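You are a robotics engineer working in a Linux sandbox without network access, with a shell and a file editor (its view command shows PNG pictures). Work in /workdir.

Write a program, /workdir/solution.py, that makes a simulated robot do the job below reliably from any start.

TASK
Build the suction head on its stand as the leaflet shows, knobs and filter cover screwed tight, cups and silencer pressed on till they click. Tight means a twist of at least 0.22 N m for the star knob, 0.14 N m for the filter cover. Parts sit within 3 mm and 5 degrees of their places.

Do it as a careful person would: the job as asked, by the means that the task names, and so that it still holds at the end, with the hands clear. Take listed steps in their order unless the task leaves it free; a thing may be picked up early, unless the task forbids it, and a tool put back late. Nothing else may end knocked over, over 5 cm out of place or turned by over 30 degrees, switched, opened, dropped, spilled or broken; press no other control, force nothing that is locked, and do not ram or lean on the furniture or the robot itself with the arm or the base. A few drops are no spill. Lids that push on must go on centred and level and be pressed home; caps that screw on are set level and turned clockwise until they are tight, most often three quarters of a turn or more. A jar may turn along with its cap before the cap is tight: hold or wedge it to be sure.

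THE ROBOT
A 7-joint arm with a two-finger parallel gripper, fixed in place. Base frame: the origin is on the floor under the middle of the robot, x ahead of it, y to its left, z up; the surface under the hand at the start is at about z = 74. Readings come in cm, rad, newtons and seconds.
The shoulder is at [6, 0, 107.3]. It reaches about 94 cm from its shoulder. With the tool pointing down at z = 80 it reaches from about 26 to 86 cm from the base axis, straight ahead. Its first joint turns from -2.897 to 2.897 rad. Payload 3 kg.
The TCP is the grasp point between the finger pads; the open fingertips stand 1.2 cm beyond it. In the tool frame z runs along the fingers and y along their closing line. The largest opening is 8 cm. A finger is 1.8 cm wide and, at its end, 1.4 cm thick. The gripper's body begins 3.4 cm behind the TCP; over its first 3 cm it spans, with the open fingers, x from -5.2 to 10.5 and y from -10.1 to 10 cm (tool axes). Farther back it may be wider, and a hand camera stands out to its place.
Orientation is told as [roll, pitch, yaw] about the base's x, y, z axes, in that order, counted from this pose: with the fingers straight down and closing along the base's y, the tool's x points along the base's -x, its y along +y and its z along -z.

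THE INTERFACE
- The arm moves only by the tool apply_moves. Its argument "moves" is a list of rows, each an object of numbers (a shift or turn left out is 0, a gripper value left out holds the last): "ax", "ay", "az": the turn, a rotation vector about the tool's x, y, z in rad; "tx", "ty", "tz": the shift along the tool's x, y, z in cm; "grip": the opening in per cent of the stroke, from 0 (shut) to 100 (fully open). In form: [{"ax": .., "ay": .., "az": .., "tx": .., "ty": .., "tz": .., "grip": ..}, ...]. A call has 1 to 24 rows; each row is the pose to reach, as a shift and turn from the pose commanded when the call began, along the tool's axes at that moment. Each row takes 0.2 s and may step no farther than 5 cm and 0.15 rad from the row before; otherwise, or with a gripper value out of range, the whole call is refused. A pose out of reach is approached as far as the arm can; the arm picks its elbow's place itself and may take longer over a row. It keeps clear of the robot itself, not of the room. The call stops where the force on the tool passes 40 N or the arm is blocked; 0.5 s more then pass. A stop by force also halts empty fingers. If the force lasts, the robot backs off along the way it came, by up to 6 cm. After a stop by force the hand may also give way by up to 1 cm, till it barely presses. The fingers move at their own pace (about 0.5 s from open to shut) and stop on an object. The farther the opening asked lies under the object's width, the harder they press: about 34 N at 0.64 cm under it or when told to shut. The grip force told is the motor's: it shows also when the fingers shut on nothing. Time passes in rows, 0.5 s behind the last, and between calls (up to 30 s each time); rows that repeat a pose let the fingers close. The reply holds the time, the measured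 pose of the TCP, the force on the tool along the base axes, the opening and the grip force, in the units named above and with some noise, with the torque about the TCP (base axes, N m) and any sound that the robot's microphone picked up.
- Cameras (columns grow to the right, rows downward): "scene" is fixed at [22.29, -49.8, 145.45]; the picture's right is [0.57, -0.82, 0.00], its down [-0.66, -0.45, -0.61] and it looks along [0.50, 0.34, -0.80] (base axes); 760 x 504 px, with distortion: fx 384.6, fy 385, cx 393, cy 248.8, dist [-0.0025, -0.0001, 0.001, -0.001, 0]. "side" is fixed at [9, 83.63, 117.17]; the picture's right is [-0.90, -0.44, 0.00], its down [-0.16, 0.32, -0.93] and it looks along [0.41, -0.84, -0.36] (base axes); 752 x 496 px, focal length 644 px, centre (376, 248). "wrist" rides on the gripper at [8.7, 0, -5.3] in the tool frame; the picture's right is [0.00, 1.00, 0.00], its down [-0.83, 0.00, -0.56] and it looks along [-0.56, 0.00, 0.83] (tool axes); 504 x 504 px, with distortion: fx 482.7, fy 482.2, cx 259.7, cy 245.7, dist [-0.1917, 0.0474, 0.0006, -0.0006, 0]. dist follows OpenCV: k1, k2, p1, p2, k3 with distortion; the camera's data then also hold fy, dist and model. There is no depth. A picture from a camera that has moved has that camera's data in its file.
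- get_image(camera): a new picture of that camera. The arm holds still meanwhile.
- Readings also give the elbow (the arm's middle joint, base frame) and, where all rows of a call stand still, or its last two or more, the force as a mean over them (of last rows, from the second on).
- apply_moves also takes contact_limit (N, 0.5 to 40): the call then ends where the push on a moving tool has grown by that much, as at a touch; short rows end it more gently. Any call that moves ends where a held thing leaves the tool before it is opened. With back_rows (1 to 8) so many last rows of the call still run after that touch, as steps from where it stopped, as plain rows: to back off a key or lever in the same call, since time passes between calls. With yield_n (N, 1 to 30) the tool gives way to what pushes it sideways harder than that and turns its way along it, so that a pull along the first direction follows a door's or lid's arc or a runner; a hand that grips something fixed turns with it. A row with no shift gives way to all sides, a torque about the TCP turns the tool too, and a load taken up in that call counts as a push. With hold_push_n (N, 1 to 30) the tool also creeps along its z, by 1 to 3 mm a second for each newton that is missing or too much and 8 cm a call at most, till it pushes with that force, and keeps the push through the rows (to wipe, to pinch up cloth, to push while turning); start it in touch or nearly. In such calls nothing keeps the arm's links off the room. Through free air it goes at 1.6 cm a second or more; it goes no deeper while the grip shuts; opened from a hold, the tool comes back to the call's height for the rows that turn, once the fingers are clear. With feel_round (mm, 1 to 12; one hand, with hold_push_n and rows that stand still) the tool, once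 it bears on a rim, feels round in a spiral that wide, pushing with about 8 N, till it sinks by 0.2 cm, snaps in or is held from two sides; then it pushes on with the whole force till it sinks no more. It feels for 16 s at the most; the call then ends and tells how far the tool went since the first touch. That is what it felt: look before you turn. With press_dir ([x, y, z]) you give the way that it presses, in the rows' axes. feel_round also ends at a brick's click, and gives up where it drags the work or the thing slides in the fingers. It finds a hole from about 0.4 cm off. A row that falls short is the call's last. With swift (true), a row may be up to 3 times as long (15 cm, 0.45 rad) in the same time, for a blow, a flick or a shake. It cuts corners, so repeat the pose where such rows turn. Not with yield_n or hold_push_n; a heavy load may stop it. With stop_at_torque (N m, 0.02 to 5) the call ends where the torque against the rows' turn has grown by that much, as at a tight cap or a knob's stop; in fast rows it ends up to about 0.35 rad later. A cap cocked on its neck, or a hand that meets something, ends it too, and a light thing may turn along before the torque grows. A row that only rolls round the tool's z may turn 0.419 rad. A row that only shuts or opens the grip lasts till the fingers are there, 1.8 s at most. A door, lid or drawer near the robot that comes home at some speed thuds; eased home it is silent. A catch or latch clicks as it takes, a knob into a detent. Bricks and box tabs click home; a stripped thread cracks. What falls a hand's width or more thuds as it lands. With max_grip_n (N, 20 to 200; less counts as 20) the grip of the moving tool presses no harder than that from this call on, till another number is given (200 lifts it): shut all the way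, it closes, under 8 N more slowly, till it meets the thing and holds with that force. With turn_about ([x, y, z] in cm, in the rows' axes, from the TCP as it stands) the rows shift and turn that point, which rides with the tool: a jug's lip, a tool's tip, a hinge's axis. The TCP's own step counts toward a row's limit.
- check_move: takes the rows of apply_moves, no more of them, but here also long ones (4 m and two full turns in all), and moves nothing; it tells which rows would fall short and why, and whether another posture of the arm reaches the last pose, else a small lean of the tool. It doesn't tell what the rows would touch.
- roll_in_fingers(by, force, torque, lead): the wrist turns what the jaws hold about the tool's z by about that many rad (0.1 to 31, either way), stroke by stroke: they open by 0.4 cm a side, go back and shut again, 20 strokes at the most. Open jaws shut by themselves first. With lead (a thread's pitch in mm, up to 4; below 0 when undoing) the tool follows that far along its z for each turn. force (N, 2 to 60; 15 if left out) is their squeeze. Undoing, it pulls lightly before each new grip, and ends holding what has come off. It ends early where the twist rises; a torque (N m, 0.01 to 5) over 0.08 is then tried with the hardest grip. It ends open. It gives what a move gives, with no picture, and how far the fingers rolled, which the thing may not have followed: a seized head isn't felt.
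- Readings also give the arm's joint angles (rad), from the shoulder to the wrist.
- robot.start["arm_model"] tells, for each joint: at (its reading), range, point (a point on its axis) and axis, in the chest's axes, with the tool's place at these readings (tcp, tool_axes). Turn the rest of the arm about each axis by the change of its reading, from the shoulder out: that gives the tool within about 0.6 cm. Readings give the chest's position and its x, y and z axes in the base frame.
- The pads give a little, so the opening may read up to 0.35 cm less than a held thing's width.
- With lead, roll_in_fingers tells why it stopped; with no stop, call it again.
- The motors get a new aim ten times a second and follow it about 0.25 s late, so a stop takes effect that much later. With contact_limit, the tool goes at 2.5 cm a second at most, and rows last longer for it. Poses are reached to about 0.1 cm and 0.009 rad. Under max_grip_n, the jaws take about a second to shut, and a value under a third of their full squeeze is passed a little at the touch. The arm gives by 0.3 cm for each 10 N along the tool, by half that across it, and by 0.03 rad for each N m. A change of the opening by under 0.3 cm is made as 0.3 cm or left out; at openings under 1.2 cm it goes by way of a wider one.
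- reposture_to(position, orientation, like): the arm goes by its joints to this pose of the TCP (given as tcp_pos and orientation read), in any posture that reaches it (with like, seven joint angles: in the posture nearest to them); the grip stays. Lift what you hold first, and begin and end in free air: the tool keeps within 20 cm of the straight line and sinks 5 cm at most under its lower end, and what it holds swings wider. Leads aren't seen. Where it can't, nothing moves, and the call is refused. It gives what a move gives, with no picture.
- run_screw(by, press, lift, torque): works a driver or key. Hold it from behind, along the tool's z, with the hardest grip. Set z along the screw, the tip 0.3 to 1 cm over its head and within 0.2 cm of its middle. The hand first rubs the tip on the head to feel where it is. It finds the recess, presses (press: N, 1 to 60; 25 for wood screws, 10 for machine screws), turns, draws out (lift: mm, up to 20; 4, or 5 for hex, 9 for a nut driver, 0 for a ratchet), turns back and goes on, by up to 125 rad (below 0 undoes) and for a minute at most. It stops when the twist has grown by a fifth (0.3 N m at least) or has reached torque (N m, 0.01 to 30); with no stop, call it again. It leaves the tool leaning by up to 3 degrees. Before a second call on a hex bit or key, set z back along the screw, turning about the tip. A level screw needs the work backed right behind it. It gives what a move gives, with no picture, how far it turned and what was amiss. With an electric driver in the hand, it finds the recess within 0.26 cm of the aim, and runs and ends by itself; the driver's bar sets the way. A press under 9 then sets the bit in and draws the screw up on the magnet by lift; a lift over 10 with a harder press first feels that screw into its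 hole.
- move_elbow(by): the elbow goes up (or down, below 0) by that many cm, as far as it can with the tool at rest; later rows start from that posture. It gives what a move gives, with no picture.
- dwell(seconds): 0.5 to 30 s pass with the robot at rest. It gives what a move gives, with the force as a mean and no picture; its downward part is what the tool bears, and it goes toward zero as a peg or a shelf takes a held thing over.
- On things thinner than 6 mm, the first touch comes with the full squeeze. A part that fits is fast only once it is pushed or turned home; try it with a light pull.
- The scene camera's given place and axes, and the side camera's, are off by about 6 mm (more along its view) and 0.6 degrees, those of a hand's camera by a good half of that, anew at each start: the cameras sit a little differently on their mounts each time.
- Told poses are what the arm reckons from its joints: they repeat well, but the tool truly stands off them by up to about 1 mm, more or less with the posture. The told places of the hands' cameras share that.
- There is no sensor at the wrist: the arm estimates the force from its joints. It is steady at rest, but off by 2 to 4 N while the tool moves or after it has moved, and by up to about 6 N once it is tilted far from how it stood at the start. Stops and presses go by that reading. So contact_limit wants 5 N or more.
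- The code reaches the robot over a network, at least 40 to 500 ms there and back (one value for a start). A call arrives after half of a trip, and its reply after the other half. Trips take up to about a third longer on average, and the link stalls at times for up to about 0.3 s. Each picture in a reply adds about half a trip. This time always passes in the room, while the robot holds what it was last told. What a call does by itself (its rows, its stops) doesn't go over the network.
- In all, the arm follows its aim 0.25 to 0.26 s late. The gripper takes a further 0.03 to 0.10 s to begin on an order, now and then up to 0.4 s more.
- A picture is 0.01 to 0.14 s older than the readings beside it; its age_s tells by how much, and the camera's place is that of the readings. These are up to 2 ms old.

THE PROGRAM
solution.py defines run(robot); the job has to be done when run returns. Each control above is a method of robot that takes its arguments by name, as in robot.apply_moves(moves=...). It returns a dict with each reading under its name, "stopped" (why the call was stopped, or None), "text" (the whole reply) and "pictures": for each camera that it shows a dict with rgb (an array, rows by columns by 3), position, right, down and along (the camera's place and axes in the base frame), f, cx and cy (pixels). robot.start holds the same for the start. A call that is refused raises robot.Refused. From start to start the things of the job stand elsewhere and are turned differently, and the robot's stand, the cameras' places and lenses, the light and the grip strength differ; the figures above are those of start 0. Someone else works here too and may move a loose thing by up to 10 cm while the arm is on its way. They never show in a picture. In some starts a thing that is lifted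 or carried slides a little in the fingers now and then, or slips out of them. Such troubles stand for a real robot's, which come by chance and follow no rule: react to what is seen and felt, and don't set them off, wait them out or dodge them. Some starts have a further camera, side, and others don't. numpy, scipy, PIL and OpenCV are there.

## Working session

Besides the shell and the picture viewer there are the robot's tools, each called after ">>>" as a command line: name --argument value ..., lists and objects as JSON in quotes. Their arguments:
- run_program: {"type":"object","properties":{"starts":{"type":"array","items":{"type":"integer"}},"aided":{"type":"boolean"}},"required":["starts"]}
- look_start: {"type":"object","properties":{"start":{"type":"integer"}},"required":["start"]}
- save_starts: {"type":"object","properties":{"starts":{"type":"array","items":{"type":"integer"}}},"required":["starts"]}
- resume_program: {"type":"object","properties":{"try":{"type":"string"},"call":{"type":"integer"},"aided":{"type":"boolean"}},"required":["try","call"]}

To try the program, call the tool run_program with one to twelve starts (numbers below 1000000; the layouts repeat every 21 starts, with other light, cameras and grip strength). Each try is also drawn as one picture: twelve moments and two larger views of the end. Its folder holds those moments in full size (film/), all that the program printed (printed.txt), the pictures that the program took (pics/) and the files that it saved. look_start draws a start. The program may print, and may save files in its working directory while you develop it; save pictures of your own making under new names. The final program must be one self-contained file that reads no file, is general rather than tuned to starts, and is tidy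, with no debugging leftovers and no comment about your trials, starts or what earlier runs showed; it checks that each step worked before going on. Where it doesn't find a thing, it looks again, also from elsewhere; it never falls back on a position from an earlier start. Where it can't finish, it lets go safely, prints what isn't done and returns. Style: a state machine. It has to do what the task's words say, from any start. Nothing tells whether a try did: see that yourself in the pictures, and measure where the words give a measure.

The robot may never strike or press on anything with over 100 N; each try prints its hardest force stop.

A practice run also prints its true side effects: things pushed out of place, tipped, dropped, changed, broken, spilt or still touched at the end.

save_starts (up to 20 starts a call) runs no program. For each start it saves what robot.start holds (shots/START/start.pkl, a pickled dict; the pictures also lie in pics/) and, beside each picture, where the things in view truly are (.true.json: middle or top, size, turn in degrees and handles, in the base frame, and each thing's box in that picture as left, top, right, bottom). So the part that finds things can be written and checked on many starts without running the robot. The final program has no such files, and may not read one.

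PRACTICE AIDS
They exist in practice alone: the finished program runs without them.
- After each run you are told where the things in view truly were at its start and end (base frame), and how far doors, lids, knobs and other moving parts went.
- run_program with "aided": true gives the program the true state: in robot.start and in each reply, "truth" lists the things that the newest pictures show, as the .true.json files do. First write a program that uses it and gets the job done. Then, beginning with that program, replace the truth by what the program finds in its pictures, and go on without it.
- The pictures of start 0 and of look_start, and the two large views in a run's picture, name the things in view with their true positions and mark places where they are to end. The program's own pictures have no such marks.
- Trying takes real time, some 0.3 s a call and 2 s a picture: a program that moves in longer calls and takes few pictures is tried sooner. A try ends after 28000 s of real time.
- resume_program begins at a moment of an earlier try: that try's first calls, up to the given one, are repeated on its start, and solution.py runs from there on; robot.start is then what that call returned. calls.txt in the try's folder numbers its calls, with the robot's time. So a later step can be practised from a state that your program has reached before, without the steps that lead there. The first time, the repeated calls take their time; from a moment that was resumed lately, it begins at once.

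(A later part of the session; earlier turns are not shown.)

```bash
cd /workdir; grep -h "cpu" runs/027_start49/log.txt | cut -c1-80 | head -40; ls -l --time-style=full-iso runs/027_start49 | awk '{print $7,$9,$5}' | sort | awk '{print substr($1,1,8),$2,$3}' | sed -n '20,70p'; cat dev/harness.py
```

```text
  68  169.0 CHOOSE cpu 84 mem 498
  83  229.9 CHOOSE cpu 95 mem 498
  98  272.2 CHOOSE cpu 105 mem 498
 113  311.0 CHOOSE cpu 115 mem 498
 132  352.7 CHOOSE cpu 122 mem 498
 151  388.9 CHOOSE cpu 124 mem 498
 171  430.1 CHOOSE cpu 125 mem 498
 252  566.7 CHOOSE cpu 177 mem 498
 269  611.3 CHOOSE cpu 177 mem 498
 288  649.0 CHOOSE cpu 178 mem 498
 293  660.1 CHOOSE cpu 178 mem 498
 313  701.7 CHOOSE cpu 181 mem 498
 333  746.0 CHOOSE cpu 182 mem 498
 352  782.2 CHOOSE cpu 183 mem 498
 449  985.2 CHOOSE cpu 184 mem 498
 469 1027.6 CHOOSE cpu 184 mem 498
 538 1195.7 CHOOSE cpu 185 mem 498
 559 1243.9 CHOOSE cpu 186 mem 498
 579 1286.3 CHOOSE cpu 186 mem 498
 599 1331.2 CHOOSE cpu 187 mem 498
 619 1374.9 CHOOSE cpu 188 mem 498
 639 1421.2 CHOOSE cpu 189 mem 498
 659 1463.4 CHOOSE cpu 189 mem 498
 678 1501.5 CHOOSE cpu 190 mem 498
 735 1604.3 CHOOSE cpu 197 mem 534
 793 1713.4 CHOOSE cpu 203 mem 534
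 812 1759.2 CHOOSE cpu 204 mem 534
 832 1799.5 CHOOSE cpu 205 mem 534
 837 1810.1 CHOOSE cpu 205 mem 534
 857 1854.9 CHOOSE cpu 206 mem 534
 862 1865.4 CHOOSE cpu 206 mem 534
 881 1905.0 CHOOSE cpu 207 mem 534
 886 1915.6 CHOOSE cpu 207 mem 534
 905 1954.0 CHOOSE cpu 208 mem 534
 910 1964.9 CHOOSE cpu 208 mem 534
19:45:39 state_0132.pk 2852848
19:45:45 rel_0134.pk 1124370
19:46:02 hand_0143.pk 1078407
19:46:37 seen_0151.pk 1158702
19:46:38 state_0151.pk 2852848
19:46:43 rel_0153.pk 1166959
19:46:58 hand_0162.pk 1179594
19:47:13 seen_0171.pk 1181745
19:47:13 state_0171.pk 2852856
19:59:50 state_0252.pk 2852898
19:59:59 rel_0256.pk 1051935
20:00:25 rel_0269.pk 1203763
20:00:25 state_0269.pk 2853558
20:00:30 rel_0271.pk 1257064
20:00:55 hand_0280.pk 1144761
20:01:17 seen_0288.pk 1270386
20:01:17 state_0288.pk 2852910
20:01:27 state_0293.pk 2852910
20:01:33 rel_0295.pk 1093597
20:01:53 hand_0304.pk 1145997
20:02:13 hand_0310.pk 1098302
20:02:18 seen_0313.pk 1179002
20:02:18 rel_0313.pk 1179011
20:02:18 state_0313.pk 2852892
20:02:23 rel_0315.pk 1211126
20:02:45 hand_0324.pk 1195361
20:03:03 hand_0330.pk 1170361
20:03:07 seen_0333.pk 1200177
20:03:08 rel_0333.pk 1200186
20:03:08 state_0333.pk 2852879
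20:03:12 rel_0335.pk 1099691
20:03:31 hand_0344.pk 1124581
20:03:45 seen_0352.pk 1191089
20:03:45 state_0352.pk 2852907
20:07:30 state_0449.pk 2852951
20:07:38 rel_0452.pk 1046463
20:08:00 hand_0461.pk 1114211
20:08:15 seen_0469.pk 1133826
20:08:15 state_0469.pk 2852952
20:11:35 state_0538.pk 2853018
20:11:40 rel_0540.pk 1075340
20:12:13 hand_0550.pk 1314711
20:12:49 seen_0559.pk 1279023
20:12:49 state_0559.pk 2853031
20:12:53 rel_0561.pk 1095560
20:13:15 hand_0570.pk 1262924
20:13:41 seen_0579.pk 1179177
20:13:41 state_0579.pk 2853052
20:13:45 rel_0581.pk 1163390
20:14:08 hand_0590.pk 1113258
20:14:42 seen_0599.pk 1112172
# ---- development harness (never part of the final program)
import time as _time, pickle as _pickle, os as _os, sys as _sys, resource as _res, traceback as _tb
cv2.setNumThreads(1)
np.set_printoptions(precision=2, suppress=True, linewidth=200)
_CFG = dict(resume=None, stop_after=None, most=None)
#CFG#
_G = globals()
_STATIC = {}
for _n in ('STAND', 'LEAFLET', 'EJECTOR', 'FILTER', 'SILENCER', 'COVER', 'ARM', 'KNOB', 'SPRING', 'COLLAR', 'CUP'):
    _STATIC[_n] = _G[_n]
    if hasattr(_G[_n], 'shape'): _STATIC[_n + '.shape'] = _G[_n].shape
_STATIC.update(T0=TRAYS[0], T1=TRAYS[1])
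for _n in ('Pose', 'Thing', 'Part', 'Seat', 'Bench', 'Plan', 'Move', 'Grip', 'Drag', 'View', 'Photo'): _STATIC['c' + _n] = _G[_n]
_IDS = {id(v): k for k, v in _STATIC.items()}
class _P(_pickle.Pickler):
    def persistent_id(self, o): return _IDS.get(id(o))
class _U(_pickle.Unpickler):
    def persistent_load(self, k): return _STATIC[k]
def _dump(o, f):
    with open(f, 'wb') as h: _P(h, 2).dump(o)
def _load(f):
    return _U(open(f, 'rb')).load()
_S = dict(calls=0, clock=0.0, truth=[], log=None, n=0, pic=None)
def _log(*a):
    if _S['log']: print('%4d %6.1f' % (_S['calls'], _S['clock']), *a, file=_S['log'], flush=True)
class _Robot:
    def __init__(self, r): self.r = r; self.start = r.start; self.Refused = r.Refused
    def __getattr__(self, name):
        f = getattr(self.r, name)
        def call(**k):
            _S['calls'] += 1
            rep = f(**k); _S['clock'] = rep.get('clock', _S['clock'])
            if 'truth' in rep: _S['truth'] = rep['truth']
            if name == 'get_image': _S['pic'] = rep['pictures'].get('wrist')
            else:
                opts = {a: b for a, b in k.items() if a not in ('moves', 'press_dir')}
                heard = [l for l in rep['text'].splitlines() if l.startswith('heard')]
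                _log('      .', name[:5], len(k.get('moves', ())), opts or '', np.array(rep['tcp_pos']), 'F', np.array(rep['ft_force']).round(0), 'Mz %.2f w %.2f g %.0f' % (rep['moment'][2], rep['width'], rep['finger_force']), 'q', np.array(rep['joint angles']).round(1), (rep['stopped'] or '').split(';')[0].replace('stopped in ', ''), *heard)
                if 'feel_round' in k: _log('      . feel', rep['text'].split('elbow')[-1].replace('\n', ' | ')[-300:])
            return rep
        return call
def _near(part):
    T = [t for t in _S['truth'] if part.kind.name.split()[-1] in t['name']]
    if not T: return ''
    t = min(T, key=lambda t: np.linalg.norm(part.middle - t['centre']))
    return 'true-est %s tilt %s' % (np.array(t['centre']) - part.middle, t.get('tilt'))
def _show(p): return '%s %s t%.0f' % (p.kind.name, p.middle, np.degrees(angle_between(p.pose.axis, UP)))
def _spy(name, after):
    f = _G[name]
    def g(*a, **k):
        r = f(*a, **k); after(r, *a, **k); return r
    _G[name] = g
def _keep(tag, *o):
    if _S['log']: _dump((o, _S['truth']), '%s_%04d.pk' % (tag, _S['calls']))
def _a1(r, part, views, *a):
    _log('    relocated %.2f' % r[0], _show(r[1]), 'moved', r[1].middle - part.middle, _near(r[1])); _keep('rel', part, views, *a)
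def _a2(r, held, tool, view):
    _log('    in_hand %.2f' % r[0], r[1].kind.name, 'foot', r[1].pose.p, 'change', r[1].pose.p - held.pose.p, rotvec_of(r[1].pose.R @ held.pose.R.T), _near(r[1].placed(tool))); _keep('hand', held, tool, view)
_spy('relocated', _a1); _spy('in_hand', _a2)
_spy('calibrate', lambda r, *a: _log('    calibrate', len(a[1]), r[0].pose.p, 'mount', r[1].p, rotvec_of(r[1].R) * 1000))
_spy('stand_guess', lambda r, *a: _log('    guess %.2f' % r[0], r[1].p))
_seen = Job.seen_at
def _seen2(self, seat, h, view):
    r = _seen(self, seat, h, view); _log('    seen_at', seat.kind.name, h, '%.2f' % r); _keep('seen', self.bench.seated(seat, h), view if len(view) < 2 else None); return r
Job.seen_at = _seen2
_study = Bench.study
def _study2(self, views):
    t = _time.process_time(); _keep('study', self, views) if _CFG.get('keep_study', True) else 0; _study(self, views)
    _log('    study %d views %.0fs trays %d doubts %d' % (len(views), _time.process_time() - t, len(self.trays), len(self.doubts)), len(self.loose), 'of', sum(not s.part for s in self.seats), '; '.join(_show(p) for p in self.loose if p.tilt > .1))
Bench.study = _study2
_FIELDS = [k for k in ('seats mount white stand bench move held way_out tool surveys setbacks tries rescued').split()]
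def _wrap(name):
    f = getattr(Job, name)
    def g(self):
        if name == 'choose':
            _dump({k: v for k, v in vars(self).items() if k not in ('robot', 'arm', 'planner', 'strategy', 'views', 'find_stand')}, 'state_%04d.pk' % _S['calls'])
            if _CFG['stop_after'] is not None and sum(s.done for s in self.seats) >= _CFG['stop_after']: return None
        _log(name.upper(), 'cpu %.0f mem %d' % (_time.process_time(), _res.getrusage(0).ru_maxrss / 1000) if name == 'choose' else '')
        try: r = f(self)
        except Exception as e:
            _log('!!!', name, repr(e), '' if isinstance(e, Setback) else _tb.format_exc()); raise
        if name == 'choose' and r == self.approach:
            m = self.move; _log('  >>', _show(m.part), 'to', 'seat' if m.seat else 'DRAG %s' % m.grip.pull if isinstance(m.grip, Drag) else 'table %d' % m.tilt, 'yaw/lean', np.array(yaw_and_lean(m.grip.tool.R)), 'open', m.grip.opening, 'slant %.2f skew %.2f' % (m.grip.slant, m.grip.part.pose.axis @ m.grip.tool.R[:, 1]), 'at', self.stand.pose.inv(m.part.middle))
        if name == 'align':
            s = self.move.seat; _log('    target', self.tool(self.held.pose.p), 'vs stand', self.stand.pose.inv(self.tool(self.held.pose.p)))
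        if name == 'insert' and r == self.release: _log('    foot-target', self.arm.pose(self.held.pose.p) - self.tool(self.held.pose.p))
        return r
    g.__name__ = name; setattr(Job, name, g)
for _n, _f in list(vars(Job).items()):
    if callable(_f) and _f.__code__.co_argcount == 1 and not _f.__code__.co_flags & 4 and _n not in ('run', 'room', 'picture', 'withdraw', 'let_go', 'put_back', 'rise', 'unwind'): _wrap(_n)
def run(robot):
    global MOST_SETBACKS
    _S['log'] = open('log.txt', 'w'); job = Job(_Robot(robot))
    if _CFG['most']: MOST_SETBACKS = _CFG['most']
    if _CFG['resume']:
        f = _CFG['resume']; vars(job).update(_load(f)); job.strategy = Strategy(job.planner, job.bench); _S['calls'] = int(f[-7:-3]); job.find_stand = job.choose
    job.run(); _log('END', sum(s.done for s in job.seats), 'setbacks', sum(job.setbacks.values()), 'turned', [round(s.turned, 1) for s in job.seats if s.twist])
```

```bash
cd /workdir; cat src/a_base.py src/b_kin.py
```

```text
"""Builds the suction head on its stand, as a state machine (class Job, at the end).

The wrist camera surveys the table, and models of the stand, the trays and the parts are fitted to its pictures.
Each part is then taken, set upright first if need be, aligned over its seat, felt into it, and screwed or pressed on.
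After any setback the table is surveyed anew. Lengths are in cm, angles in rad unless they are called tilts.
"""
import collections
import copy
import functools
import itertools
from dataclasses import dataclass, replace

import cv2
import numpy as np
from scipy import ndimage
from scipy.spatial.transform import Rotation

UP = np.array([0.0, 0.0, 1.0])
TOOL_DOWN = np.diag([-1.0, 1.0, -1.0])


# ---------------------------------------------------------------- geometry

def first(pair):
    return pair[0]


def unit(v):
    v = np.asarray(v, float)
    return v / (np.linalg.norm(v, axis=-1, keepdims=True) + 1e-12)


def turn(rotvec):
    return cv2.Rodrigues(np.array(rotvec, float))[0]


def turn_z(angle):
    return turn([0.0, 0.0, angle])


def rotvec_of(R):
    return Rotation.from_matrix(R).as_rotvec()


def heading(angle):
    return np.array([np.cos(angle), np.sin(angle), 0.0])


def bearing(v):
    return np.arctan2(v[1], v[0])


def wrap(angle, period=2 * np.pi):
    return (angle + period / 2) % period - period / 2


def angle_between(a, b):
    return np.arccos(np.clip(unit(a) @ unit(b), -1.0, 1.0))


def turn_onto(a, b):
    """The shortest rotation that takes direction a to direction b."""
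    axis = np.cross(a, b)
    if np.linalg.norm(axis) < 1e-6:
        axis = np.cross(a, np.eye(3)[np.argmin(np.abs(a))])
    return turn(unit(axis) * angle_between(a, b))


class Pose:
    """A rigid transform: rotation R and position p."""

    def __init__(self, R=None, p=(0.0, 0.0, 0.0)):
        self.R = np.eye(3) if R is None else np.array(R, float)
        self.p = np.array(p, float)

    def __matmul__(self, other):
        return Pose(self.R @ other.R, self.R @ other.p + self.p)

    def __call__(self, points):
        return np.asarray(points, float) @ self.R.T + self.p

    @property
    def inv(self):
        return Pose(self.R.T, -self.R.T @ self.p)

    @property
    def axis(self):
        return self.R[:, 2]

    def shifted(self, shift):
        return Pose(self.R, self.p + shift)

    def nudged(self, x):
        """Shifted by x[:3] and turned about its own origin by x[3:], both in the outer frame."""
        return Pose(turn(x[3:6]) @ self.R, self.p + x[:3])

    def back(self, distance):
        return self.shifted(-distance * self.axis)

    def turned_about(self, point, R):
        return Pose(R @ self.R, R @ (self.p - point) + point)


# ---------------------------------------------------------------- solids

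class Lathe:
    """A solid of revolution about a vertical line through (x, y); section is its (radius, height) outline."""

    CELL = 0.02
    RIM = 1.0

    def __init__(self, section, x=0.0, y=0.0, outlined=True):
        self.section = np.array(section, float)
        self.centre = np.array([x, y, 0.0])
        self.outlined = outlined
        self.radius = self.section[:, 0].max()
        self.low, self.high = self.section[:, 1].min(), self.section[:, 1].max()
        self.corner = np.array([-self.radius - self.RIM, self.low - self.RIM])
        size = np.array([2 * self.radius, self.high - self.low]) + 2 * self.RIM
        solid = np.zeros((size[::-1] / self.CELL).astype(int) + 1, np.uint8)
        for side in (1, -1):
            outline = (self.section * [side, 1] - self.corner) / self.CELL
            cv2.fillPoly(solid, [np.round(outline).astype(np.int32)], 1)
        outside = cv2.distanceTransform(1 - solid, cv2.DIST_L2, 5)
        self.field = (outside - cv2.distanceTransform(solid, cv2.DIST_L2, 5)) * self.CELL

    def distance(self, points):
        r = np.hypot(points[..., 0] - self.centre[0], points[..., 1] - self.centre[1])
        h = points[..., 2]
        r_in = np.minimum(r, self.radius + self.RIM - self.CELL)
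        h_in = np.clip(h, self.low - self.RIM, self.high + self.RIM - self.CELL)
        column = ((r_in - self.corner[0]) / self.CELL + 0.5).astype(int)
        row = ((h_in - self.corner[1]) / self.CELL + 0.5).astype(int)
        return self.field[row, column] + np.hypot(r - r_in, h - h_in)

    def ring(self, r, h, count):
        a = np.arange(count) * 2 * np.pi / count
        return np.stack([r * np.cos(a), r * np.sin(a), np.full(count, h)], 1) + self.centre

    def edges(self, eye):
        """Points and tangents of the rims and of the flanks as seen from eye."""
        points, tangents = [], []
        eye = eye - self.centre
        for r, h in self.section:
            if r > 0.01:
                ring = self.ring(r, h, 12 + 6 * int(r * 3.1))
                points.append(ring)
                tangents.append(unit(np.roll(ring, -1, 0) - np.roll(ring, 1, 0)))
        for (r0, h0), (r1, h1) in zip(self.section, self.section[1:]):
            if h1 - h0 > 0.17 and min(r0, r1) > 0.01:
                touch = (r0 + (r1 - r0) / (h1 - h0) * (eye[2] - h0)) / (np.hypot(*eye[:2]) + 1e-9)
                for side in (1, -1):
                    out = heading(bearing(eye) + side * np.arccos(np.clip(touch, -1, 1)))
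                    line = segment(self.centre + r0 * out + h0 * UP, self.centre + r1 * out + h1 * UP)
                    points.append(line[0])
                    tangents.append(line[1] * (abs(touch) < 1))
        return np.vstack(points), np.vstack(tangents)

    def hulls(self):
        """Convex pieces whose union is the outer form."""
        return [np.vstack([self.ring(r0, h0, 20), self.ring(r1, h1, 20)])
                for (r0, h0), (r1, h1) in zip(self.section, self.section[1:]) if h1 > h0]

    def skin(self, step):
        rings = []
        for a, b in zip(self.section, self.section[1:]):
            for r, h in np.linspace(a, b, int(np.linalg.norm(b - a) / step) + 1, endpoint=False):
                rings.append(self.ring(r, h, int(2 * np.pi * r / step) + 1))
        return np.vstack(rings)


class Star(Lathe):
    """A disc with six lobes."""

    def swell(self, points):
        return 1 + 0.085 * np.cos(6 * np.arctan2(points[..., 1:2], points[..., :1])) * np.array([1, 1, 0])

    def distance(self, points):
        return super().distance(points / self.swell(points))

    def ring(self, r, h, count):
        points = super().ring(r, h, count)
        return points * self.swell(points)

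    def edges(self, eye):
        rims = [self.ring(self.radius, h, 60) for h in (self.low, self.high)]
        return np.vstack(rims), np.vstack([unit(np.roll(rim, -1, 0) - np.roll(rim, 1, 0)) for rim in rims])


class Box:
    """A box along the axes, from corner low to corner high."""

    def __init__(self, low, high, outlined=True):
        self.centre = (np.array(low, float) + high) / 2
        self.half = np.abs(np.array(high, float) - low) / 2
        self.outlined = outlined
        self.corners = self.centre + self.half * np.array(list(itertools.product((-1, 1), repeat=3)))
        lines = [segment(self.corners[i], self.corners[i | bit], 0.4)
                 for i in range(8) for bit in (1, 2, 4) if not i & bit]
        self.lines = tuple(np.vstack(part) for part in zip(*lines))

    def distance(self, points):
        over = [np.abs(points[..., i] - self.centre[i]) - self.half[i] for i in range(3)]
        return np.sqrt(sum(np.maximum(side, 0) ** 2 for side in over)) + np.minimum(np.max(over, axis=0), 0)

    def edges(self, eye):
        return self.lines

    def hulls(self):
        return [self.corners]

    def skin(self, step):
        ticks = [np.linspace(-h, h, int(np.ceil(2 * h / step)) + 1) for h in self.half]
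        grid = np.stack(np.meshgrid(*ticks, indexing="ij"), -1).reshape(-1, 3)
        return grid[(np.abs(grid) > self.half - 1e-6).any(1)] + self.centre


def segment(a, b, step=0.2):
    """Points along a straight line, and its direction at each."""
    a, b = np.array(a, float), np.array(b, float)
    count = max(int(np.linalg.norm(b - a) / step + 0.37), 1)
    return a + np.outer((np.arange(count) + 0.5) / count, b - a), np.tile(unit(b - a), (count, 1))


def rod(r, low, high, x=0.0, y=0.0, bore=0.0, outlined=True):
    section = [(bore, low), (r, low), (r, high), (bore, high), (bore, low)]
    return Lathe(section, x, y, outlined)


class Shape:
    """A union of solids."""

    SIGHT = np.geomspace(0.06, 14.0, 44)

    def __init__(self, *solids):
        self.solids = solids
        self.round = all(type(solid) is Lathe and not solid.centre.any() for solid in solids)
        self.corners = np.vstack(self.hulls())
        self.middle = (self.corners.min(0) + self.corners.max(0)) / 2
        self.half = self.corners.max(0) - self.middle
        self.radius = np.linalg.norm(self.corners - self.middle, axis=1).max()

    def distance(self, points):
        return np.min([solid.distance(points) for solid in self.solids], axis=0)

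    def nearest(self, points, reach):
        """The distance of the nearest of points, or reach if that is less."""
        for i in (2, 0, 1):
            points = points[np.abs(points[:, i] - self.middle[i]) < self.half[i] + reach]
        return self.distance(points).min(initial=reach) if len(points) else reach

    def hidden(self, points, eye):
        ways = unit(eye - points)
        passing = np.linalg.norm(np.cross(self.middle - points, ways), axis=1) < self.radius
        if passing.any():
            sight = points[passing, None] + ways[passing, None] * self.SIGHT[:, None]
            passing[passing] = self.distance(sight).min(1) < -0.03
        return passing

    def seen_from(self, eye, method):
        """A method's point sets for an eye that is rounded, so that they can be kept for the next time."""
        R = turn_z(bearing(eye)) if self.round else np.eye(3)
        eye = (eye - self.middle) @ R
        step = 2.0 ** np.floor(np.log2(np.linalg.norm(eye) / 16))
        return [points @ R.T for points in method(*(np.round(eye / step) * step + self.middle))]

    def edges(self, eye):
        """Points and tangents of the edges that can be seen from eye."""
        return self.seen_from(eye, self.find_edges)

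    def probes(self, eye):
        """Points that lie just inside the outline as seen from eye, and points just outside it."""
        return self.seen_from(eye, self.find_probes)

    @functools.lru_cache(8000)
    def find_edges(self, *eye):
        found = [solid.edges(np.array(eye)) for solid in self.solids if solid.outlined]
        points, tangents = (np.vstack(part) for part in zip(*found))
        seen = tangents.any(1) & ~self.hidden(points, np.array(eye))
        return points[seen], tangents[seen]

    @functools.lru_cache(8000)
    def find_probes(self, *eye):
        points, tangents = self.find_edges(*eye)
        aside = 0.25 * unit(np.cross(tangents, eye - points))
        points = np.vstack([points + aside, points - aside])
        least = self.distance(points[:, None] + unit(eye - points)[:, None] * np.linspace(-4, 4, 60)[:, None]).min(1)
        return [chosen[::len(chosen) // 60 + 1] for chosen in (points[least < -0.08], points[least > 0.17])]

    def hulls(self):
        return [hull for solid in self.solids for hull in solid.hulls()]

    def skin(self):
        return np.vstack([solid.skin(max(0.4, self.radius / 30)) for solid in self.solids])
# ---------------------------------------------------------------- arm model

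def tool_axes(yaw, lean=0.0):
    """Tool axes with the camera facing along yaw; a positive lean lifts the camera and tips the fingers toward it."""
    return turn_z(yaw) @ turn([0.0, lean, 0.0]) @ TOOL_DOWN


def yaw_and_lean(R):
    yaw = bearing(np.cross(R[:, 1], UP))
    return yaw, np.arctan2(-R[:, 2] @ heading(yaw), -R[2, 2])


class Kinematics:
    """Forward and inverse kinematics for many poses at once."""

    MARGIN = 0.04

    def __init__(self, start):
        model = start["arm_model"]
        chest = Pose(np.array(start["chest axes"]).T, start["chest position"])
        self.at = np.array(model["at"])
        self.low, self.high = np.array(model["range"]).T
        self.points = chest(model["point"])
        self.axes = unit(np.array(model["axis"]) @ chest.R.T)
        self.tool = chest @ Pose(Rotation.from_matrix(np.array(model["tool_axes"]).T).as_matrix(), model["tcp"])
        self.shoulder = self.points[0]
        self.cross = np.cross(np.eye(3), self.axes[:, None])

    def forward(self, q):
        """Tool axes and position, and each joint's point and axis."""
        R, p = np.tile(np.eye(3), (len(q), 1, 1)), np.zeros((len(q), 3))
        points, axes = [], []
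        for angle, point, axis, K in zip((q - self.at).T, self.points, self.axes, self.cross):
            points.append(R @ point + p)
            axes.append(R @ axis)
            R = R @ (np.eye(3) + np.sin(angle)[:, None, None] * K + (1 - np.cos(angle))[:, None, None] * (K @ K))
            p = points[-1] - R @ point
        return R @ self.tool.R, R @ self.tool.p + p, np.stack(points, 1), np.stack(axes, 1)

    def easy_posture(self, R, p, twist=0.0):
        """Elbow up, the arm in one upright plane with the tool, the forearm twisted by so much."""
        q = np.tile([0.0, 0.3, 0.0, 1.9, twist, 0.9, 0.0], (len(p), 1))
        wrist = p - 20.0 * R[:, :, 2] - self.shoulder
        q[:, 0] = np.arctan2(wrist[:, 1], wrist[:, 0])
        yaw = np.arctan2(-R[:, 0, 1], R[:, 1, 1])
        middle = (self.low[6] + self.high[6]) / 2
        q[:, 6] = wrap(q[:, 0] - yaw - twist - middle) + middle
        return q

    def solve(self, R, p, q):
        """Joint angles for these tool poses, sought from q, and which of the poses are reached."""
        for _ in range(40):
            R_now, p_now, points, axes = self.forward(q)
            error = np.hstack([(p - p_now) / 30.0, Rotation.from_matrix(R @ R_now.transpose(0, 2, 1)).as_rotvec()])
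            if np.abs(error).max() < 1e-4:
                break
            J = np.concatenate([np.cross(axes, p_now[:, None] - points) / 30.0, axes], 2)
            room = np.minimum(q - self.low, self.high - q) - self.MARGIN
            free = J * np.clip((room - 0.06) / 0.3, 0.03, 1.0)[:, :, None]
            step = free @ np.linalg.solve(J.transpose(0, 2, 1) @ free + 1e-3 * np.eye(6), error[:, :, None])
            step = step[:, :, 0] / np.maximum(np.abs(step).max(1) / 0.4, 1.0)
            q = np.clip(q + step, self.low + self.MARGIN, self.high - self.MARGIN)
        return q, np.abs(error).max(1) < 2e-3
```

```bash
cd /workdir; cat src/c_models.py src/d_vision.py
```

```text
# ---------------------------------------------------------------- the things of the job

TABLE_HEIGHT = 74.0
TALLEST = 30.0
STUDS = (-9.5, 9.5)
PLUNGERS = (-6.5, 6.5)
PORT, SPIGOT = -3.5, 2.5
BEAM_TOP = 7.0
BOARD_TOP = 1.0

STAND = Shape(
    Box((-5.5, -7.0, 0.0), (5.5, 7.0, BOARD_TOP)),
    rod(2.6, 0.9, 4.0, outlined=False),
    rod(3.2, 3.7, 4.6, outlined=False),
    *[rod(0.62, 0.9, 1.55, x, y, outlined=False) for x in (-4.2, 4.2) for y in (-5.7, 5.7)],
    Box((-2.4, -12.2, 4.5), (2.4, 12.2, BEAM_TOP)),
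    *[Box((-2.4, y + side * 1.72, 6.6), (2.4, y + side * 2.3, 7.67)) for y in STUDS for side in (-1, 1)],
    *[rod(0.4, 6.6, 9.32, 0.0, y) for y in STUDS],
    rod(1.2, 6.6, 8.67, 0.0, PORT, bore=0.78),
    rod(1.5, 6.6, 7.79, 0.0, SPIGOT),
    rod(0.5, 7.4, 9.1, 0.0, SPIGOT))
TRAYS = (
    Shape(Box((-12.65, -10.0, 0.0), (12.65, 10.0, BOARD_TOP)),
          *[rod(r, 0.9, 1.7, x, y) for x in (-9.5, -3.15, 3.2, 9.55)
            for y, r in ((6.6, 0.32), (-0.3, 0.47), (-6.7, 0.47))]),
    Shape(Box((-10.65, -6.5, 0.0), (10.65, 6.5, BOARD_TOP)), rod(1.15, 0.9, 2.0, 7.55, 3.35, bore=0.75),
          *[rod(0.4, 0.9, 1.7, x, y) for x, y in ((7.6, -3.5), (0.1, 3.3), (-7.45, 3.3), (-7.45, -3.55))]))
LEAFLET = Shape(Box((0.0, -21.15, 0.0), (0.1, 21.15, 30.9)))
LEAFLET_LEAN = turn([0.0, np.pi / 6, 0.0])


@dataclass(eq=False)
class Kind:
    """A kind of part. Its frame has the origin in the middle of its foot and z up, as it sits in the finished head."""

    name: str
    shape: Shape
    tint: str
    tilts: tuple                # degrees from upright at which it rests on a table
    band: tuple                 # the heights between which the pads may take it
    hold: float                 # the best height for the TCP
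    width: float
    give: float = 0.45          # how much narrower it may read in the grip
    tinted: Shape = None        # the portion that has the tint, if not all of it
    posts: tuple = (0.0,)       # the places along x at which it can be taken
    period: float = 0.0         # the turn after which it looks the same; 0 if it is round
    two_way: bool = False       # either end may point up
    propped: tuple = ()         # tilts at which it can lean on a board's edge

    def fills(self, opening):
        return self.width - self.give < opening < self.width + 0.2


def turned(*section):
    return Shape(Lathe(section))


BAR = Box((-8.2, -1.5, 0.0), (8.2, 1.5, 1.0))
PLUNGER = [(0, 0.9), (0.95, 0.9), (0.95, 1.55), (0.5, 1.55), (0.5, 5.2), (0.38, 5.2), (0.38, 6.15), (0, 6.15)]
EJECTOR = Kind(
    "ejector", turned((0, 0), (0.7, 0), (0.7, 1.55), (1.1, 1.55), (1.1, 3.35), (0.4, 3.35), (0.4, 4.17), (0, 4.17)),
    "golden", tilts=(0, 90), band=(1.55, 3.35), hold=3.15, width=2.2, propped=(70, 110))
FILTER = Kind(
    "filter element", Shape(rod(1.0, 0, 3.0, bore=0.55)),
    "pale", tilts=(0, 90), band=(0.0, 3.0), hold=2.2, width=2.0, two_way=True, propped=(68,))
SILENCER = Kind(
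    "silencer",
    turned((0.45, 0), (0.86, 0), (0.86, 0.85), (0.9, 0.85), (0.9, 2.35), (0, 2.35), (0, 1.0), (0.45, 1.0), (0.45, 0)),
    "green", tilts=(0, 90, 180), band=(0.0, 2.35), hold=1.9, width=1.8, propped=(62, 118))
COVER = Kind(
    "filter cover",
    turned((1.55, 0), (2.0, 0), (2.0, 1.15), (1.84, 1.15), (1.84, 4.25), (0, 4.25), (0, 4.0), (1.55, 4.0), (1.55, 0)),
    "smoky", tilts=(0, 93, 180), band=(1.2, 4.25), hold=3.4, width=3.9, give=0.6, tinted=Shape(rod(1.84, 2.0, 4.25)))
ARM = Kind(
    "cross arm", Shape(BAR, rod(0.5, 1.0, 1.01), *[Lathe(PLUNGER, x) for x in PLUNGERS]),
    "blue", tilts=(0, 100), band=(1.8, 5.2), hold=4.3, width=1.0, tinted=Shape(BAR), posts=PLUNGERS, period=np.pi,
    propped=(22,))
KNOB = Kind(
    "star knob", Shape(rod(0.88, 0, 1.6), Star([(0, 1.6), (1.63, 1.6), (1.63, 2.45), (0, 2.45)])),
    "dark", tilts=(0, 65, 180), band=(1.6, 2.45), hold=2.6, width=3.55, give=0.85, period=np.pi / 3)
SPRING = Kind(
    "spring", turned((0.6, 0), *[(0.73, h) for h in np.linspace(0, 2.6, 17)], (0.6, 2.6), (0.6, 0)),
    "wiry", tilts=(0, 90), band=(0.0, 2.6), hold=2.1, width=1.5, tinted=Shape(rod(0.8, 0, 2.6)), two_way=True,
    propped=(65,))
COLLAR = Kind(
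    "collar", Shape(rod(1.07, 0, 1.0, bore=0.6)),
    "golden", tilts=(0, 90), band=(0.0, 1.0), hold=1.35, width=2.15, two_way=True, propped=(45,))
CUP = Kind(
    "cup",
    turned((0, 0), (0.8, 0), (0.8, 1.0), (1.79, 1.5), (1.05, 2.0), (2.0, 2.68), (0.3, 2.68), (0.3, 2.3), (0, 2.3)),
    "orange", tilts=(0, 60, 180), band=(1.3, 2.7), hold=2.5, width=4.0, give=2.0)


class Thing:
    """A shape at a pose."""

    def __init__(self, shape, pose):
        self.shape, self.pose = shape, pose

    @property
    def middle(self):
        return self.pose(self.shape.middle)

    def at(self, pose):
        moved = copy.copy(self)
        moved.pose = pose
        return moved

    def shifted(self, shift):
        return self.at(self.pose.shifted(shift))

    def placed(self, frame):
        """This thing, given in a frame, in the frame's surroundings."""
        return self.at(frame @ self.pose)

    def distance(self, points):
        return self.shape.distance(self.pose.inv(points))

    def hides(self, points, eye):
        return self.shape.hidden(self.pose.inv(points), self.pose.inv(eye))

    def edges(self, eye):
        points, tangents = self.shape.edges(self.pose.inv(eye))
        return self.pose(points), tangents @ self.pose.R.T

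    def skin(self):
        return self.pose(self.shape.skin)

    def off_board(self, points):
        """How far points lie outside the board that this tray or stand has for a foot, as seen from above."""
        over = np.abs(self.pose.inv(points)) - self.shape.solids[0].half
        return np.maximum(over[..., 0], over[..., 1])

    def board_rim(self):
        """Points round the sides of that board, a little under its top."""
        board = self.shape.solids[0]
        points = np.vstack([board.corners, board.lines[0]])
        return self.pose(points[points[:, 2] > BOARD_TOP - 0.01] - 0.3 * UP)


class Part(Thing):
    """One of the parts to be fitted."""

    def __init__(self, kind, pose):
        super().__init__(kind.shape, pose)
        self.kind = kind

    @property
    def tilt(self):
        tilt = angle_between(self.pose.axis, UP)
        return min(tilt, np.pi - tilt) if self.kind.two_way else tilt

    @property
    def standing(self):
        return abs(self.pose.axis[2]) > 0.99

    def flipped(self):
        return self.at(self.pose @ Pose().turned_about(self.shape.middle, turn([np.pi, 0.0, 0.0])))

    def probes(self, eye):
        return [self.pose(points) for points in (self.kind.tinted or self.shape).probes(self.pose.inv(eye))]


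@dataclass(eq=False)
class Seat:
    """The place of a part on the stand, or on the part in another seat."""

    kind: Kind
    carrier: object             # the seat of the part that carries it, or None for the stand
    x: float
    y: float
    entry: float                # the height of its foot where it begins to go on,
    rest: float                 # where it rests when let go,
    home: float                 # and where it ends
    twist: float = 0.0          # N m that it has to be screwed to
    clicks: bool = False
    part: Part = None
    turned: float = 0.0         # rad that the part has been screwed on so far
    done: bool = False

    @property
    def fastened(self):
        return bool(self.twist) or self.clicks


def seats_in_order():
    """The leaflet's steps."""
    ejector = Seat(EJECTOR, None, 0.0, PORT, 8.67, 7.05, 7.05)
    arms = [Seat(ARM, None, 0.0, y, 9.32, BEAM_TOP, BEAM_TOP) for y in STUDS]
    plungers = list(itertools.product(arms, PLUNGERS))
    return [ejector,
            Seat(FILTER, None, 0.0, SPIGOT, 9.1, 7.8, 7.8),
            Seat(COVER, None, 0.0, SPIGOT, 10.8, 7.43, BEAM_TOP, twist=0.14),
            Seat(SILENCER, ejector, 0.0, 0.0, 4.17, 3.6, 3.35, clicks=True),
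            *arms,
            *[Seat(KNOB, None, 0.0, y, 9.32, 8.92, 8.0, twist=0.22) for y in STUDS],
            *[Seat(SPRING, arm, x, 0.0, 6.15, 1.57, 1.57) for arm, x in plungers],
            *[Seat(COLLAR, arm, x, 0.0, 6.15, 4.2, 4.2) for arm, x in plungers],
            *[Seat(CUP, arm, x, 0.0, 6.15, 5.45, 5.2, clicks=True) for arm, x in plungers]]


# ---------------------------------------------------------------- the hand

FULL_OPENING = 8.0
FINGERTIP = 1.2
LENS = np.array([8.7, 0.0, -5.3])
SIGHT_LINE = unit([-0.56, 0.0, 0.83])
HAND_BODY = Shape(
    Box((-2.4, -10.4, -7.0), (2.4, 10.4, -3.1)),
    Box((-3.4, -10.6, -16.0), (3.4, 10.6, -5.5)),
    Box((-4.8, -4.8, -21.0), (4.8, 4.8, -9.8)),
    Box((-5.5, -2.0, -9.0), (0.0, 2.0, -4.2)),
    Box((7.2, -1.9, -8.8), (11.3, 1.9, -4.6)),
    Box((0.0, -1.0, -11.0), (8.0, 1.0, -6.6)))


@functools.lru_cache(200)
def fingers(opening):
    """The two fingers at that opening, in the tool frame."""
    steps = ((0.9, 1.4, -0.8, FINGERTIP), (1.0, 2.0, -1.9, -0.8), (1.1, 2.7, -3.6, -1.9))
    return Shape(*[Box((-half, side * opening / 2, back), (half, side * (opening / 2 + thick), front))
                   for side in (-1, 1) for half, thick, back, front in steps])
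# ---------------------------------------------------------------- pictures

LEAST_LIKENESS = 0.4
COLOURS = {  # the range of hue, and that of saturation
    "blue": (205, 232, 0.42, 2.0), "orange": (3, 29, 0.5, 2.0), "golden": (33, 63, 0.24, 2.0),
    "green": (95, 170, 0.27, 2.0), "smoky": (175, 228, 0.075, 0.42)}


def within(x, low, high, soft):
    """1 where x lies between low and high, falling to 0 over soft."""
    return np.clip(np.minimum(x - low, high - x) / soft + 0.5, 0.0, 1.0)


def sample(image, uv, method=cv2.INTER_LINEAR):
    """The image at pixels uv, an array of any shape by 2."""
    pixels = uv.reshape(-1, 2).astype(np.float32)
    padded = np.resize(pixels, (-(-len(pixels) // 256) or 1, 256, 2))
    values = cv2.remap(image, padded, None, method)
    return values.reshape(-1, *image.shape[2:])[:len(pixels)].reshape(*uv.shape[:-1], *image.shape[2:])


def lattice(reach, step):
    """Offsets in a plane within reach of the origin, the nearest first."""
    ticks = np.arange(-int(reach / step), int(reach / step) + 1) * step
    offsets = np.stack(np.meshgrid(ticks, ticks), -1).reshape(-1, 2)
    lengths = np.linalg.norm(offsets, axis=1)
    return offsets[np.argsort(lengths, kind="stable")[:(lengths <= reach).sum()]]


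class Photo:
    """A picture's pixels and what is worked out from them; white is the colour of the bare table."""

    def __init__(self, rgb, white):
        self.rgb = np.asarray(rgb, np.uint8)
        self.white = np.float32(np.median(self.rgb, (0, 1)) if white is None else white)

    @functools.lru_cache(4)
    def hsv(self):
        return cv2.split(cv2.cvtColor(cv2.GaussianBlur(self.rgb / self.white, (0, 0), 0.7), cv2.COLOR_RGB2HSV))

    @functools.lru_cache(10)
    def slopes(self):
        tone = np.sqrt(self.rgb / self.white + 0.03) * 256
        return cv2.Scharr(tone, -1, 1, 0) / 32, cv2.Scharr(tone, -1, 0, 1) / 32

    @functools.lru_cache(16)
    def grain(self):
        """Cosine and sine of twice the edges' direction, scaled from 0 on plain ground to 1 on a clear edge."""
        du, dv = self.slopes()
        mean = np.full((1, 3), 1 / 3)
        x, y = (cv2.GaussianBlur(cv2.transform(image, mean), (0, 0), 0.7) for image in (du * du - dv * dv, 2 * du * dv))
        scale = cv2.magnitude(x, y) + 12.0
        return cv2.merge([x / scale, y / scale])

    @functools.lru_cache(50)
    def busy(self):
        return cv2.GaussianBlur(cv2.magnitude(*cv2.split(self.grain())), (0, 0), 1.0)

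    @functools.lru_cache(50)
    def bare(self):
        """A mask of the wide stretches of plain grey."""
        plain = ((self.busy() < 0.45) & (self.hsv()[1] < 0.13)).astype(np.uint8)
        plain = cv2.morphologyEx(plain, cv2.MORPH_OPEN, np.ones((9, 9)))
        _, labels, stats, _ = cv2.connectedComponentsWithStats(plain)
        return plain & (stats[:, 4] > 6000)[labels]

    @functools.lru_cache(50)
    def tint(self, name):
        """How well each pixel suits a kind of surface, from 0 to 1."""
        hue, saturation, value = self.hsv()
        if name in COLOURS:
            low, high, least, most = COLOURS[name]
            return within(hue, low, high, 6) * within(saturation, least, most, min(0.6 * least, 0.15))
        grey = within(saturation, -1, 0.2, 0.1)
        if name == "dark":
            return grey * within(value, -1, 0.8, 0.45)
        if name == "pale":
            return grey * (0.15 + 0.85 * within(value / cv2.blur(value, (71, 71)), 1.15, 9, 0.2))
        detail = cv2.GaussianBlur(np.abs(value - cv2.GaussianBlur(value, (0, 0), 1.6)), (0, 0), 1.3)
        return grey * within(detail, 0.028, 9, 0.025)


class View:
    """A photo and the camera that took it."""

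    def __init__(self, picture, mount=Pose(), white=None, hand=None):
        axes = np.stack([picture["right"], picture["down"], picture["along"]], 1)
        self.told = Pose(Rotation.from_matrix(axes).as_matrix(), picture["position"])
        self.pose = self.told @ mount
        self.focal = np.array([picture["f"], picture.get("fy", picture["f"])])
        self.middle = np.array([picture["cx"], picture["cy"]])
        self.lens = np.array(picture.get("dist", np.zeros(5)), float)
        self.photo = Photo(picture["rgb"], white)
        self.open = cv2.erode(1 - self.cover([hand] if hand else []), np.ones((7, 7)), borderValue=0)

    def cover(self, things):
        """A mask of the pixels that the things take up."""
        mask = np.zeros(self.photo.rgb.shape[:2], np.uint8)
        for thing in things:
            for hull in thing.shape.hulls():
                cv2.fillConvexPoly(mask, cv2.convexHull(self.pixels(thing.pose(hull)).astype(np.int32)), 1)
        return mask

    def without(self, things):
        """The same view, blind to what lies on or behind the things."""
        rest = copy.copy(self)
        rest.open = self.open & cv2.erode(1 - self.cover(things), np.ones((5, 5)))
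        return rest

    def traced(self, things):
        """A mask of the pixels on and next to the things' edges."""
        mask = np.zeros_like(self.open)
        for thing in things:
            points, tangents = thing.edges(self.pose.p)
            strokes = self.pixels(np.stack([points - 0.3 * tangents, points + 0.3 * tangents], 1))
            cv2.polylines(mask, np.round(strokes).astype(np.int32), False, 1, 8)
        return mask

    def pixels(self, points):
        local = self.pose.inv(points)
        x, y = np.moveaxis(np.clip(local[..., :2] / np.maximum(local[..., 2:], 0.1), -1.5, 1.5), -1, 0)
        k1, k2, p1, p2, k3 = self.lens
        r2 = x * x + y * y
        gain = 1 + r2 * (k1 + r2 * (k2 + r2 * k3))
        bent = [x * gain + 2 * p1 * x * y + p2 * (r2 + 2 * x * x), y * gain + 2 * p2 * x * y + p1 * (r2 + 2 * y * y)]
        return np.stack(bent, -1) * self.focal + self.middle

    def shows(self, points, blockers=()):
        """Which points are in the picture, and behind neither the fingers nor the blockers."""
        seen = sample(self.open, self.pixels(points), cv2.INTER_NEAREST) > 0
        for blocker in blockers:
            if seen.any():
                seen[seen] = ~blocker.hides(points[seen], self.pose.p)
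        return seen

    def point_at(self, uv, height):
        """Where the sight line through a pixel is at that height."""
        ideal = cv2.undistortPoints((np.reshape(uv, (1, 1, 2)) - self.middle) / self.focal, np.eye(3), self.lens)
        ray = self.pose.R @ np.append(ideal, 1.0)
        return self.pose.p + ray * (height - self.pose.p[2]) / min(ray[2], -0.05)

    def outline(self, points, tangents):
        """The pixels of edge points, and the edges' normals in the picture."""
        uv = self.pixels(points)
        return uv, unit(self.pixels(points + 0.01 * tangents) - uv)[..., ::-1] * [1, -1]

    def agreement(self, uv, normals):
        """How well the picture's edges run along the given ones, from -1 to 1."""
        grain = sample(self.photo.grain(), uv)
        nu, nv = normals[..., 0], normals[..., 1]
        return grain[..., 0] * (nu * nu - nv * nv) + grain[..., 1] * 2 * nu * nv

    def best_shift(self, uv, normals, reach):
        """The shift in pixels, within reach, that lays these edges on the picture's."""
        shifts = lattice(reach, 1.5)
        few = slice(None, None, len(uv) // 200 + 1)
        return shifts[self.agreement(uv[few] + shifts[:, None], normals[few]).sum(1).argmax()]

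    def nearest_edges(self, uv, normals, reach):
        """How many pixels along each normal the picture's edge lies, and how clear it is."""
        steps = np.arange(-reach - 0.5, reach + 0.51, 0.5)
        du, dv = (sample(slope, uv[:, None] + normals[:, None] * steps[:, None], cv2.INTER_CUBIC)
                  for slope in self.photo.slopes())
        nu, nv = normals[:, 0, None, None], normals[:, 1, None, None]
        across, along = np.linalg.norm(du * nu + dv * nv, axis=2), np.linalg.norm(du * nv - dv * nu, axis=2)
        middle = across[:, 1:-1]
        peak = (middle >= across[:, :-2]) & (middle > across[:, 2:]) & (middle > np.maximum(2 * along[:, 1:-1], 3))
        merit = peak * np.sqrt(np.minimum(middle, 30)) * np.exp(-(steps[1:-1] / reach) ** 2)
        rows, best = np.arange(len(uv)), merit.argmax(1)
        a, b, c = (across[rows, best + i] for i in range(3))
        found = merit[rows, best] > 0
        gaps = steps[best + 1] + 0.25 * (a - c) / np.minimum(a - 2 * b + c, -1e-6)
        return found * gaps, found * np.minimum(b / 15, 1)

    def edge_gaps(self, thing, reach, blockers=()):
        """A thing's edge points; for each the pixels to the picture's edge, a weight, and pixels per cm moved."""
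        points, tangents = thing.edges(self.pose.p)
        seen = self.shows(points, blockers)
        points, (uv, normals) = points[seen], self.outline(points[seen], tangents[seen])
        shift, near = (self.best_shift(uv, normals, reach), 4) if reach > 6 else (np.zeros(2), reach)
        gaps, clear = self.nearest_edges(uv + shift, normals, near)
        weights = clear / (1 + (4 * gaps / near) ** 2)
        rates = ((self.pixels(points[:, None] + 0.01 * np.eye(3)) - uv[:, None]) * normals[:, None]).sum(2) / 0.01
        return points, gaps + normals @ shift, weights / (1 + weights.sum() / 60), rates


def fit(thing, views, spread, reaches, blockers=(), frame=None):
    """The thing moved onto its edges in the views; spread is how far it may be off, in cm and rad in that frame."""
    frame = frame or Pose(p=thing.middle)
    basis, middle = np.kron(np.eye(2), frame.R), frame.p
    stiffness = basis @ np.diag(1 / np.square(spread)) @ basis.T
    x, moved = np.zeros(6), thing
    for reach in reaches:
        H, g = stiffness.copy(), -stiffness @ x
        for view in views:
            points, gaps, weights, rates = view.edge_gaps(moved, reach, blockers)
            J = np.hstack([rates, np.cross(points - middle - x[:3], rates)])
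            H += J.T @ (weights[:, None] * J)
            g += J.T @ (weights * gaps)
        x += np.linalg.solve(H, g)
        moved = thing.at(thing.pose.turned_about(middle, turn(x[3:])).shifted(x[:3]))
    return moved


def calibrate(stand, views, height_spread):
    """The stand, and the wrist camera's offset from its told place, that fit the stand's edges in all views."""
    stiffness = np.diag(1 / np.square([2.0, 2.0, height_spread, 1e-4, 1e-4, 0.1] + [0.3, 0.3, 0.6] + [0.007] * 3))
    x, moved = np.zeros(12), stand
    for reach in (40, 24, 16, 10, 8, 4, 3, 3, 2, 2, 1.5):
        H, g = stiffness.copy(), -stiffness @ x
        for view in views:
            points, gaps, weights, rates = view.edge_gaps(moved, reach)
            own = rates @ view.pose.R
            J = np.hstack([rates, np.cross(points - moved.pose.p, rates), -own, -np.cross(view.pose.inv(points), own)])
            H += J.T @ (weights[:, None] * J)
            g += J.T @ (weights * gaps)
        x += np.linalg.solve(H, g)
        moved, mount = stand.at(stand.pose.nudged(x[:6])), Pose().nudged(x[6:])
        for view in views:
            view.pose = view.told @ mount
    return moved, mount


def table_colour(stand, views):
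    """The colour of the table round the stand."""
    ring = stand.pose([[x, y, 0.0] for x in range(-16, 17) for y in range(-20, 21) if abs(x) > 7])
    return np.median([np.median(sample(view.photo.rgb, view.pixels(ring[view.shows(ring)])), 0) for view in views], 0)


def blobs(mask, least=4):
    """The middles of the mask's patches, largest first."""
    _, _, stats, middles = cv2.connectedComponentsWithStats(mask.astype(np.uint8))
    return [middles[i] for i in 1 + np.argsort(-stats[1:, 4]) if stats[i, 4] >= least]


def stand_guess(view):
    """The best match for the stand round any brass spot in the picture: (score, pose)."""
    hue, saturation, value = view.photo.hsv()
    points, tangents = STAND.edges(np.array([0.0, 0.0, 200.0]))
    top = points[:, 2] > BEAM_TOP - 0.2
    points, tangents = points[top] - [0.0, SPIGOT, 0.0], tangents[top]
    turns = np.array([turn_z(a) for a in np.arange(0, 2 * np.pi, 0.035)]).transpose(0, 2, 1)
    best = (0.0, Pose())
    for spot in blobs((hue > 30) & (hue < 65) & (saturation > 0.3) & (value > 0.4))[:60]:
        foot = view.point_at(spot, TABLE_HEIGHT + 8.0) - 8.0 * UP
        if 25 < np.hypot(*foot[:2]) < 90:
            uv, normals = view.outline(foot + points @ turns, tangents @ turns)
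            for shift in itertools.product((-2, 0, 2), repeat=2):
                scores = view.agreement(uv + shift, normals).mean(1)
                if scores.max() > best[0]:
                    R, spigot = turns[scores.argmax()].T, view.point_at(spot + shift, TABLE_HEIGHT + 8.0)
                    best = (scores.max(), Pose(R, spigot - R @ [0.0, SPIGOT, 8.0]))
    return best
```

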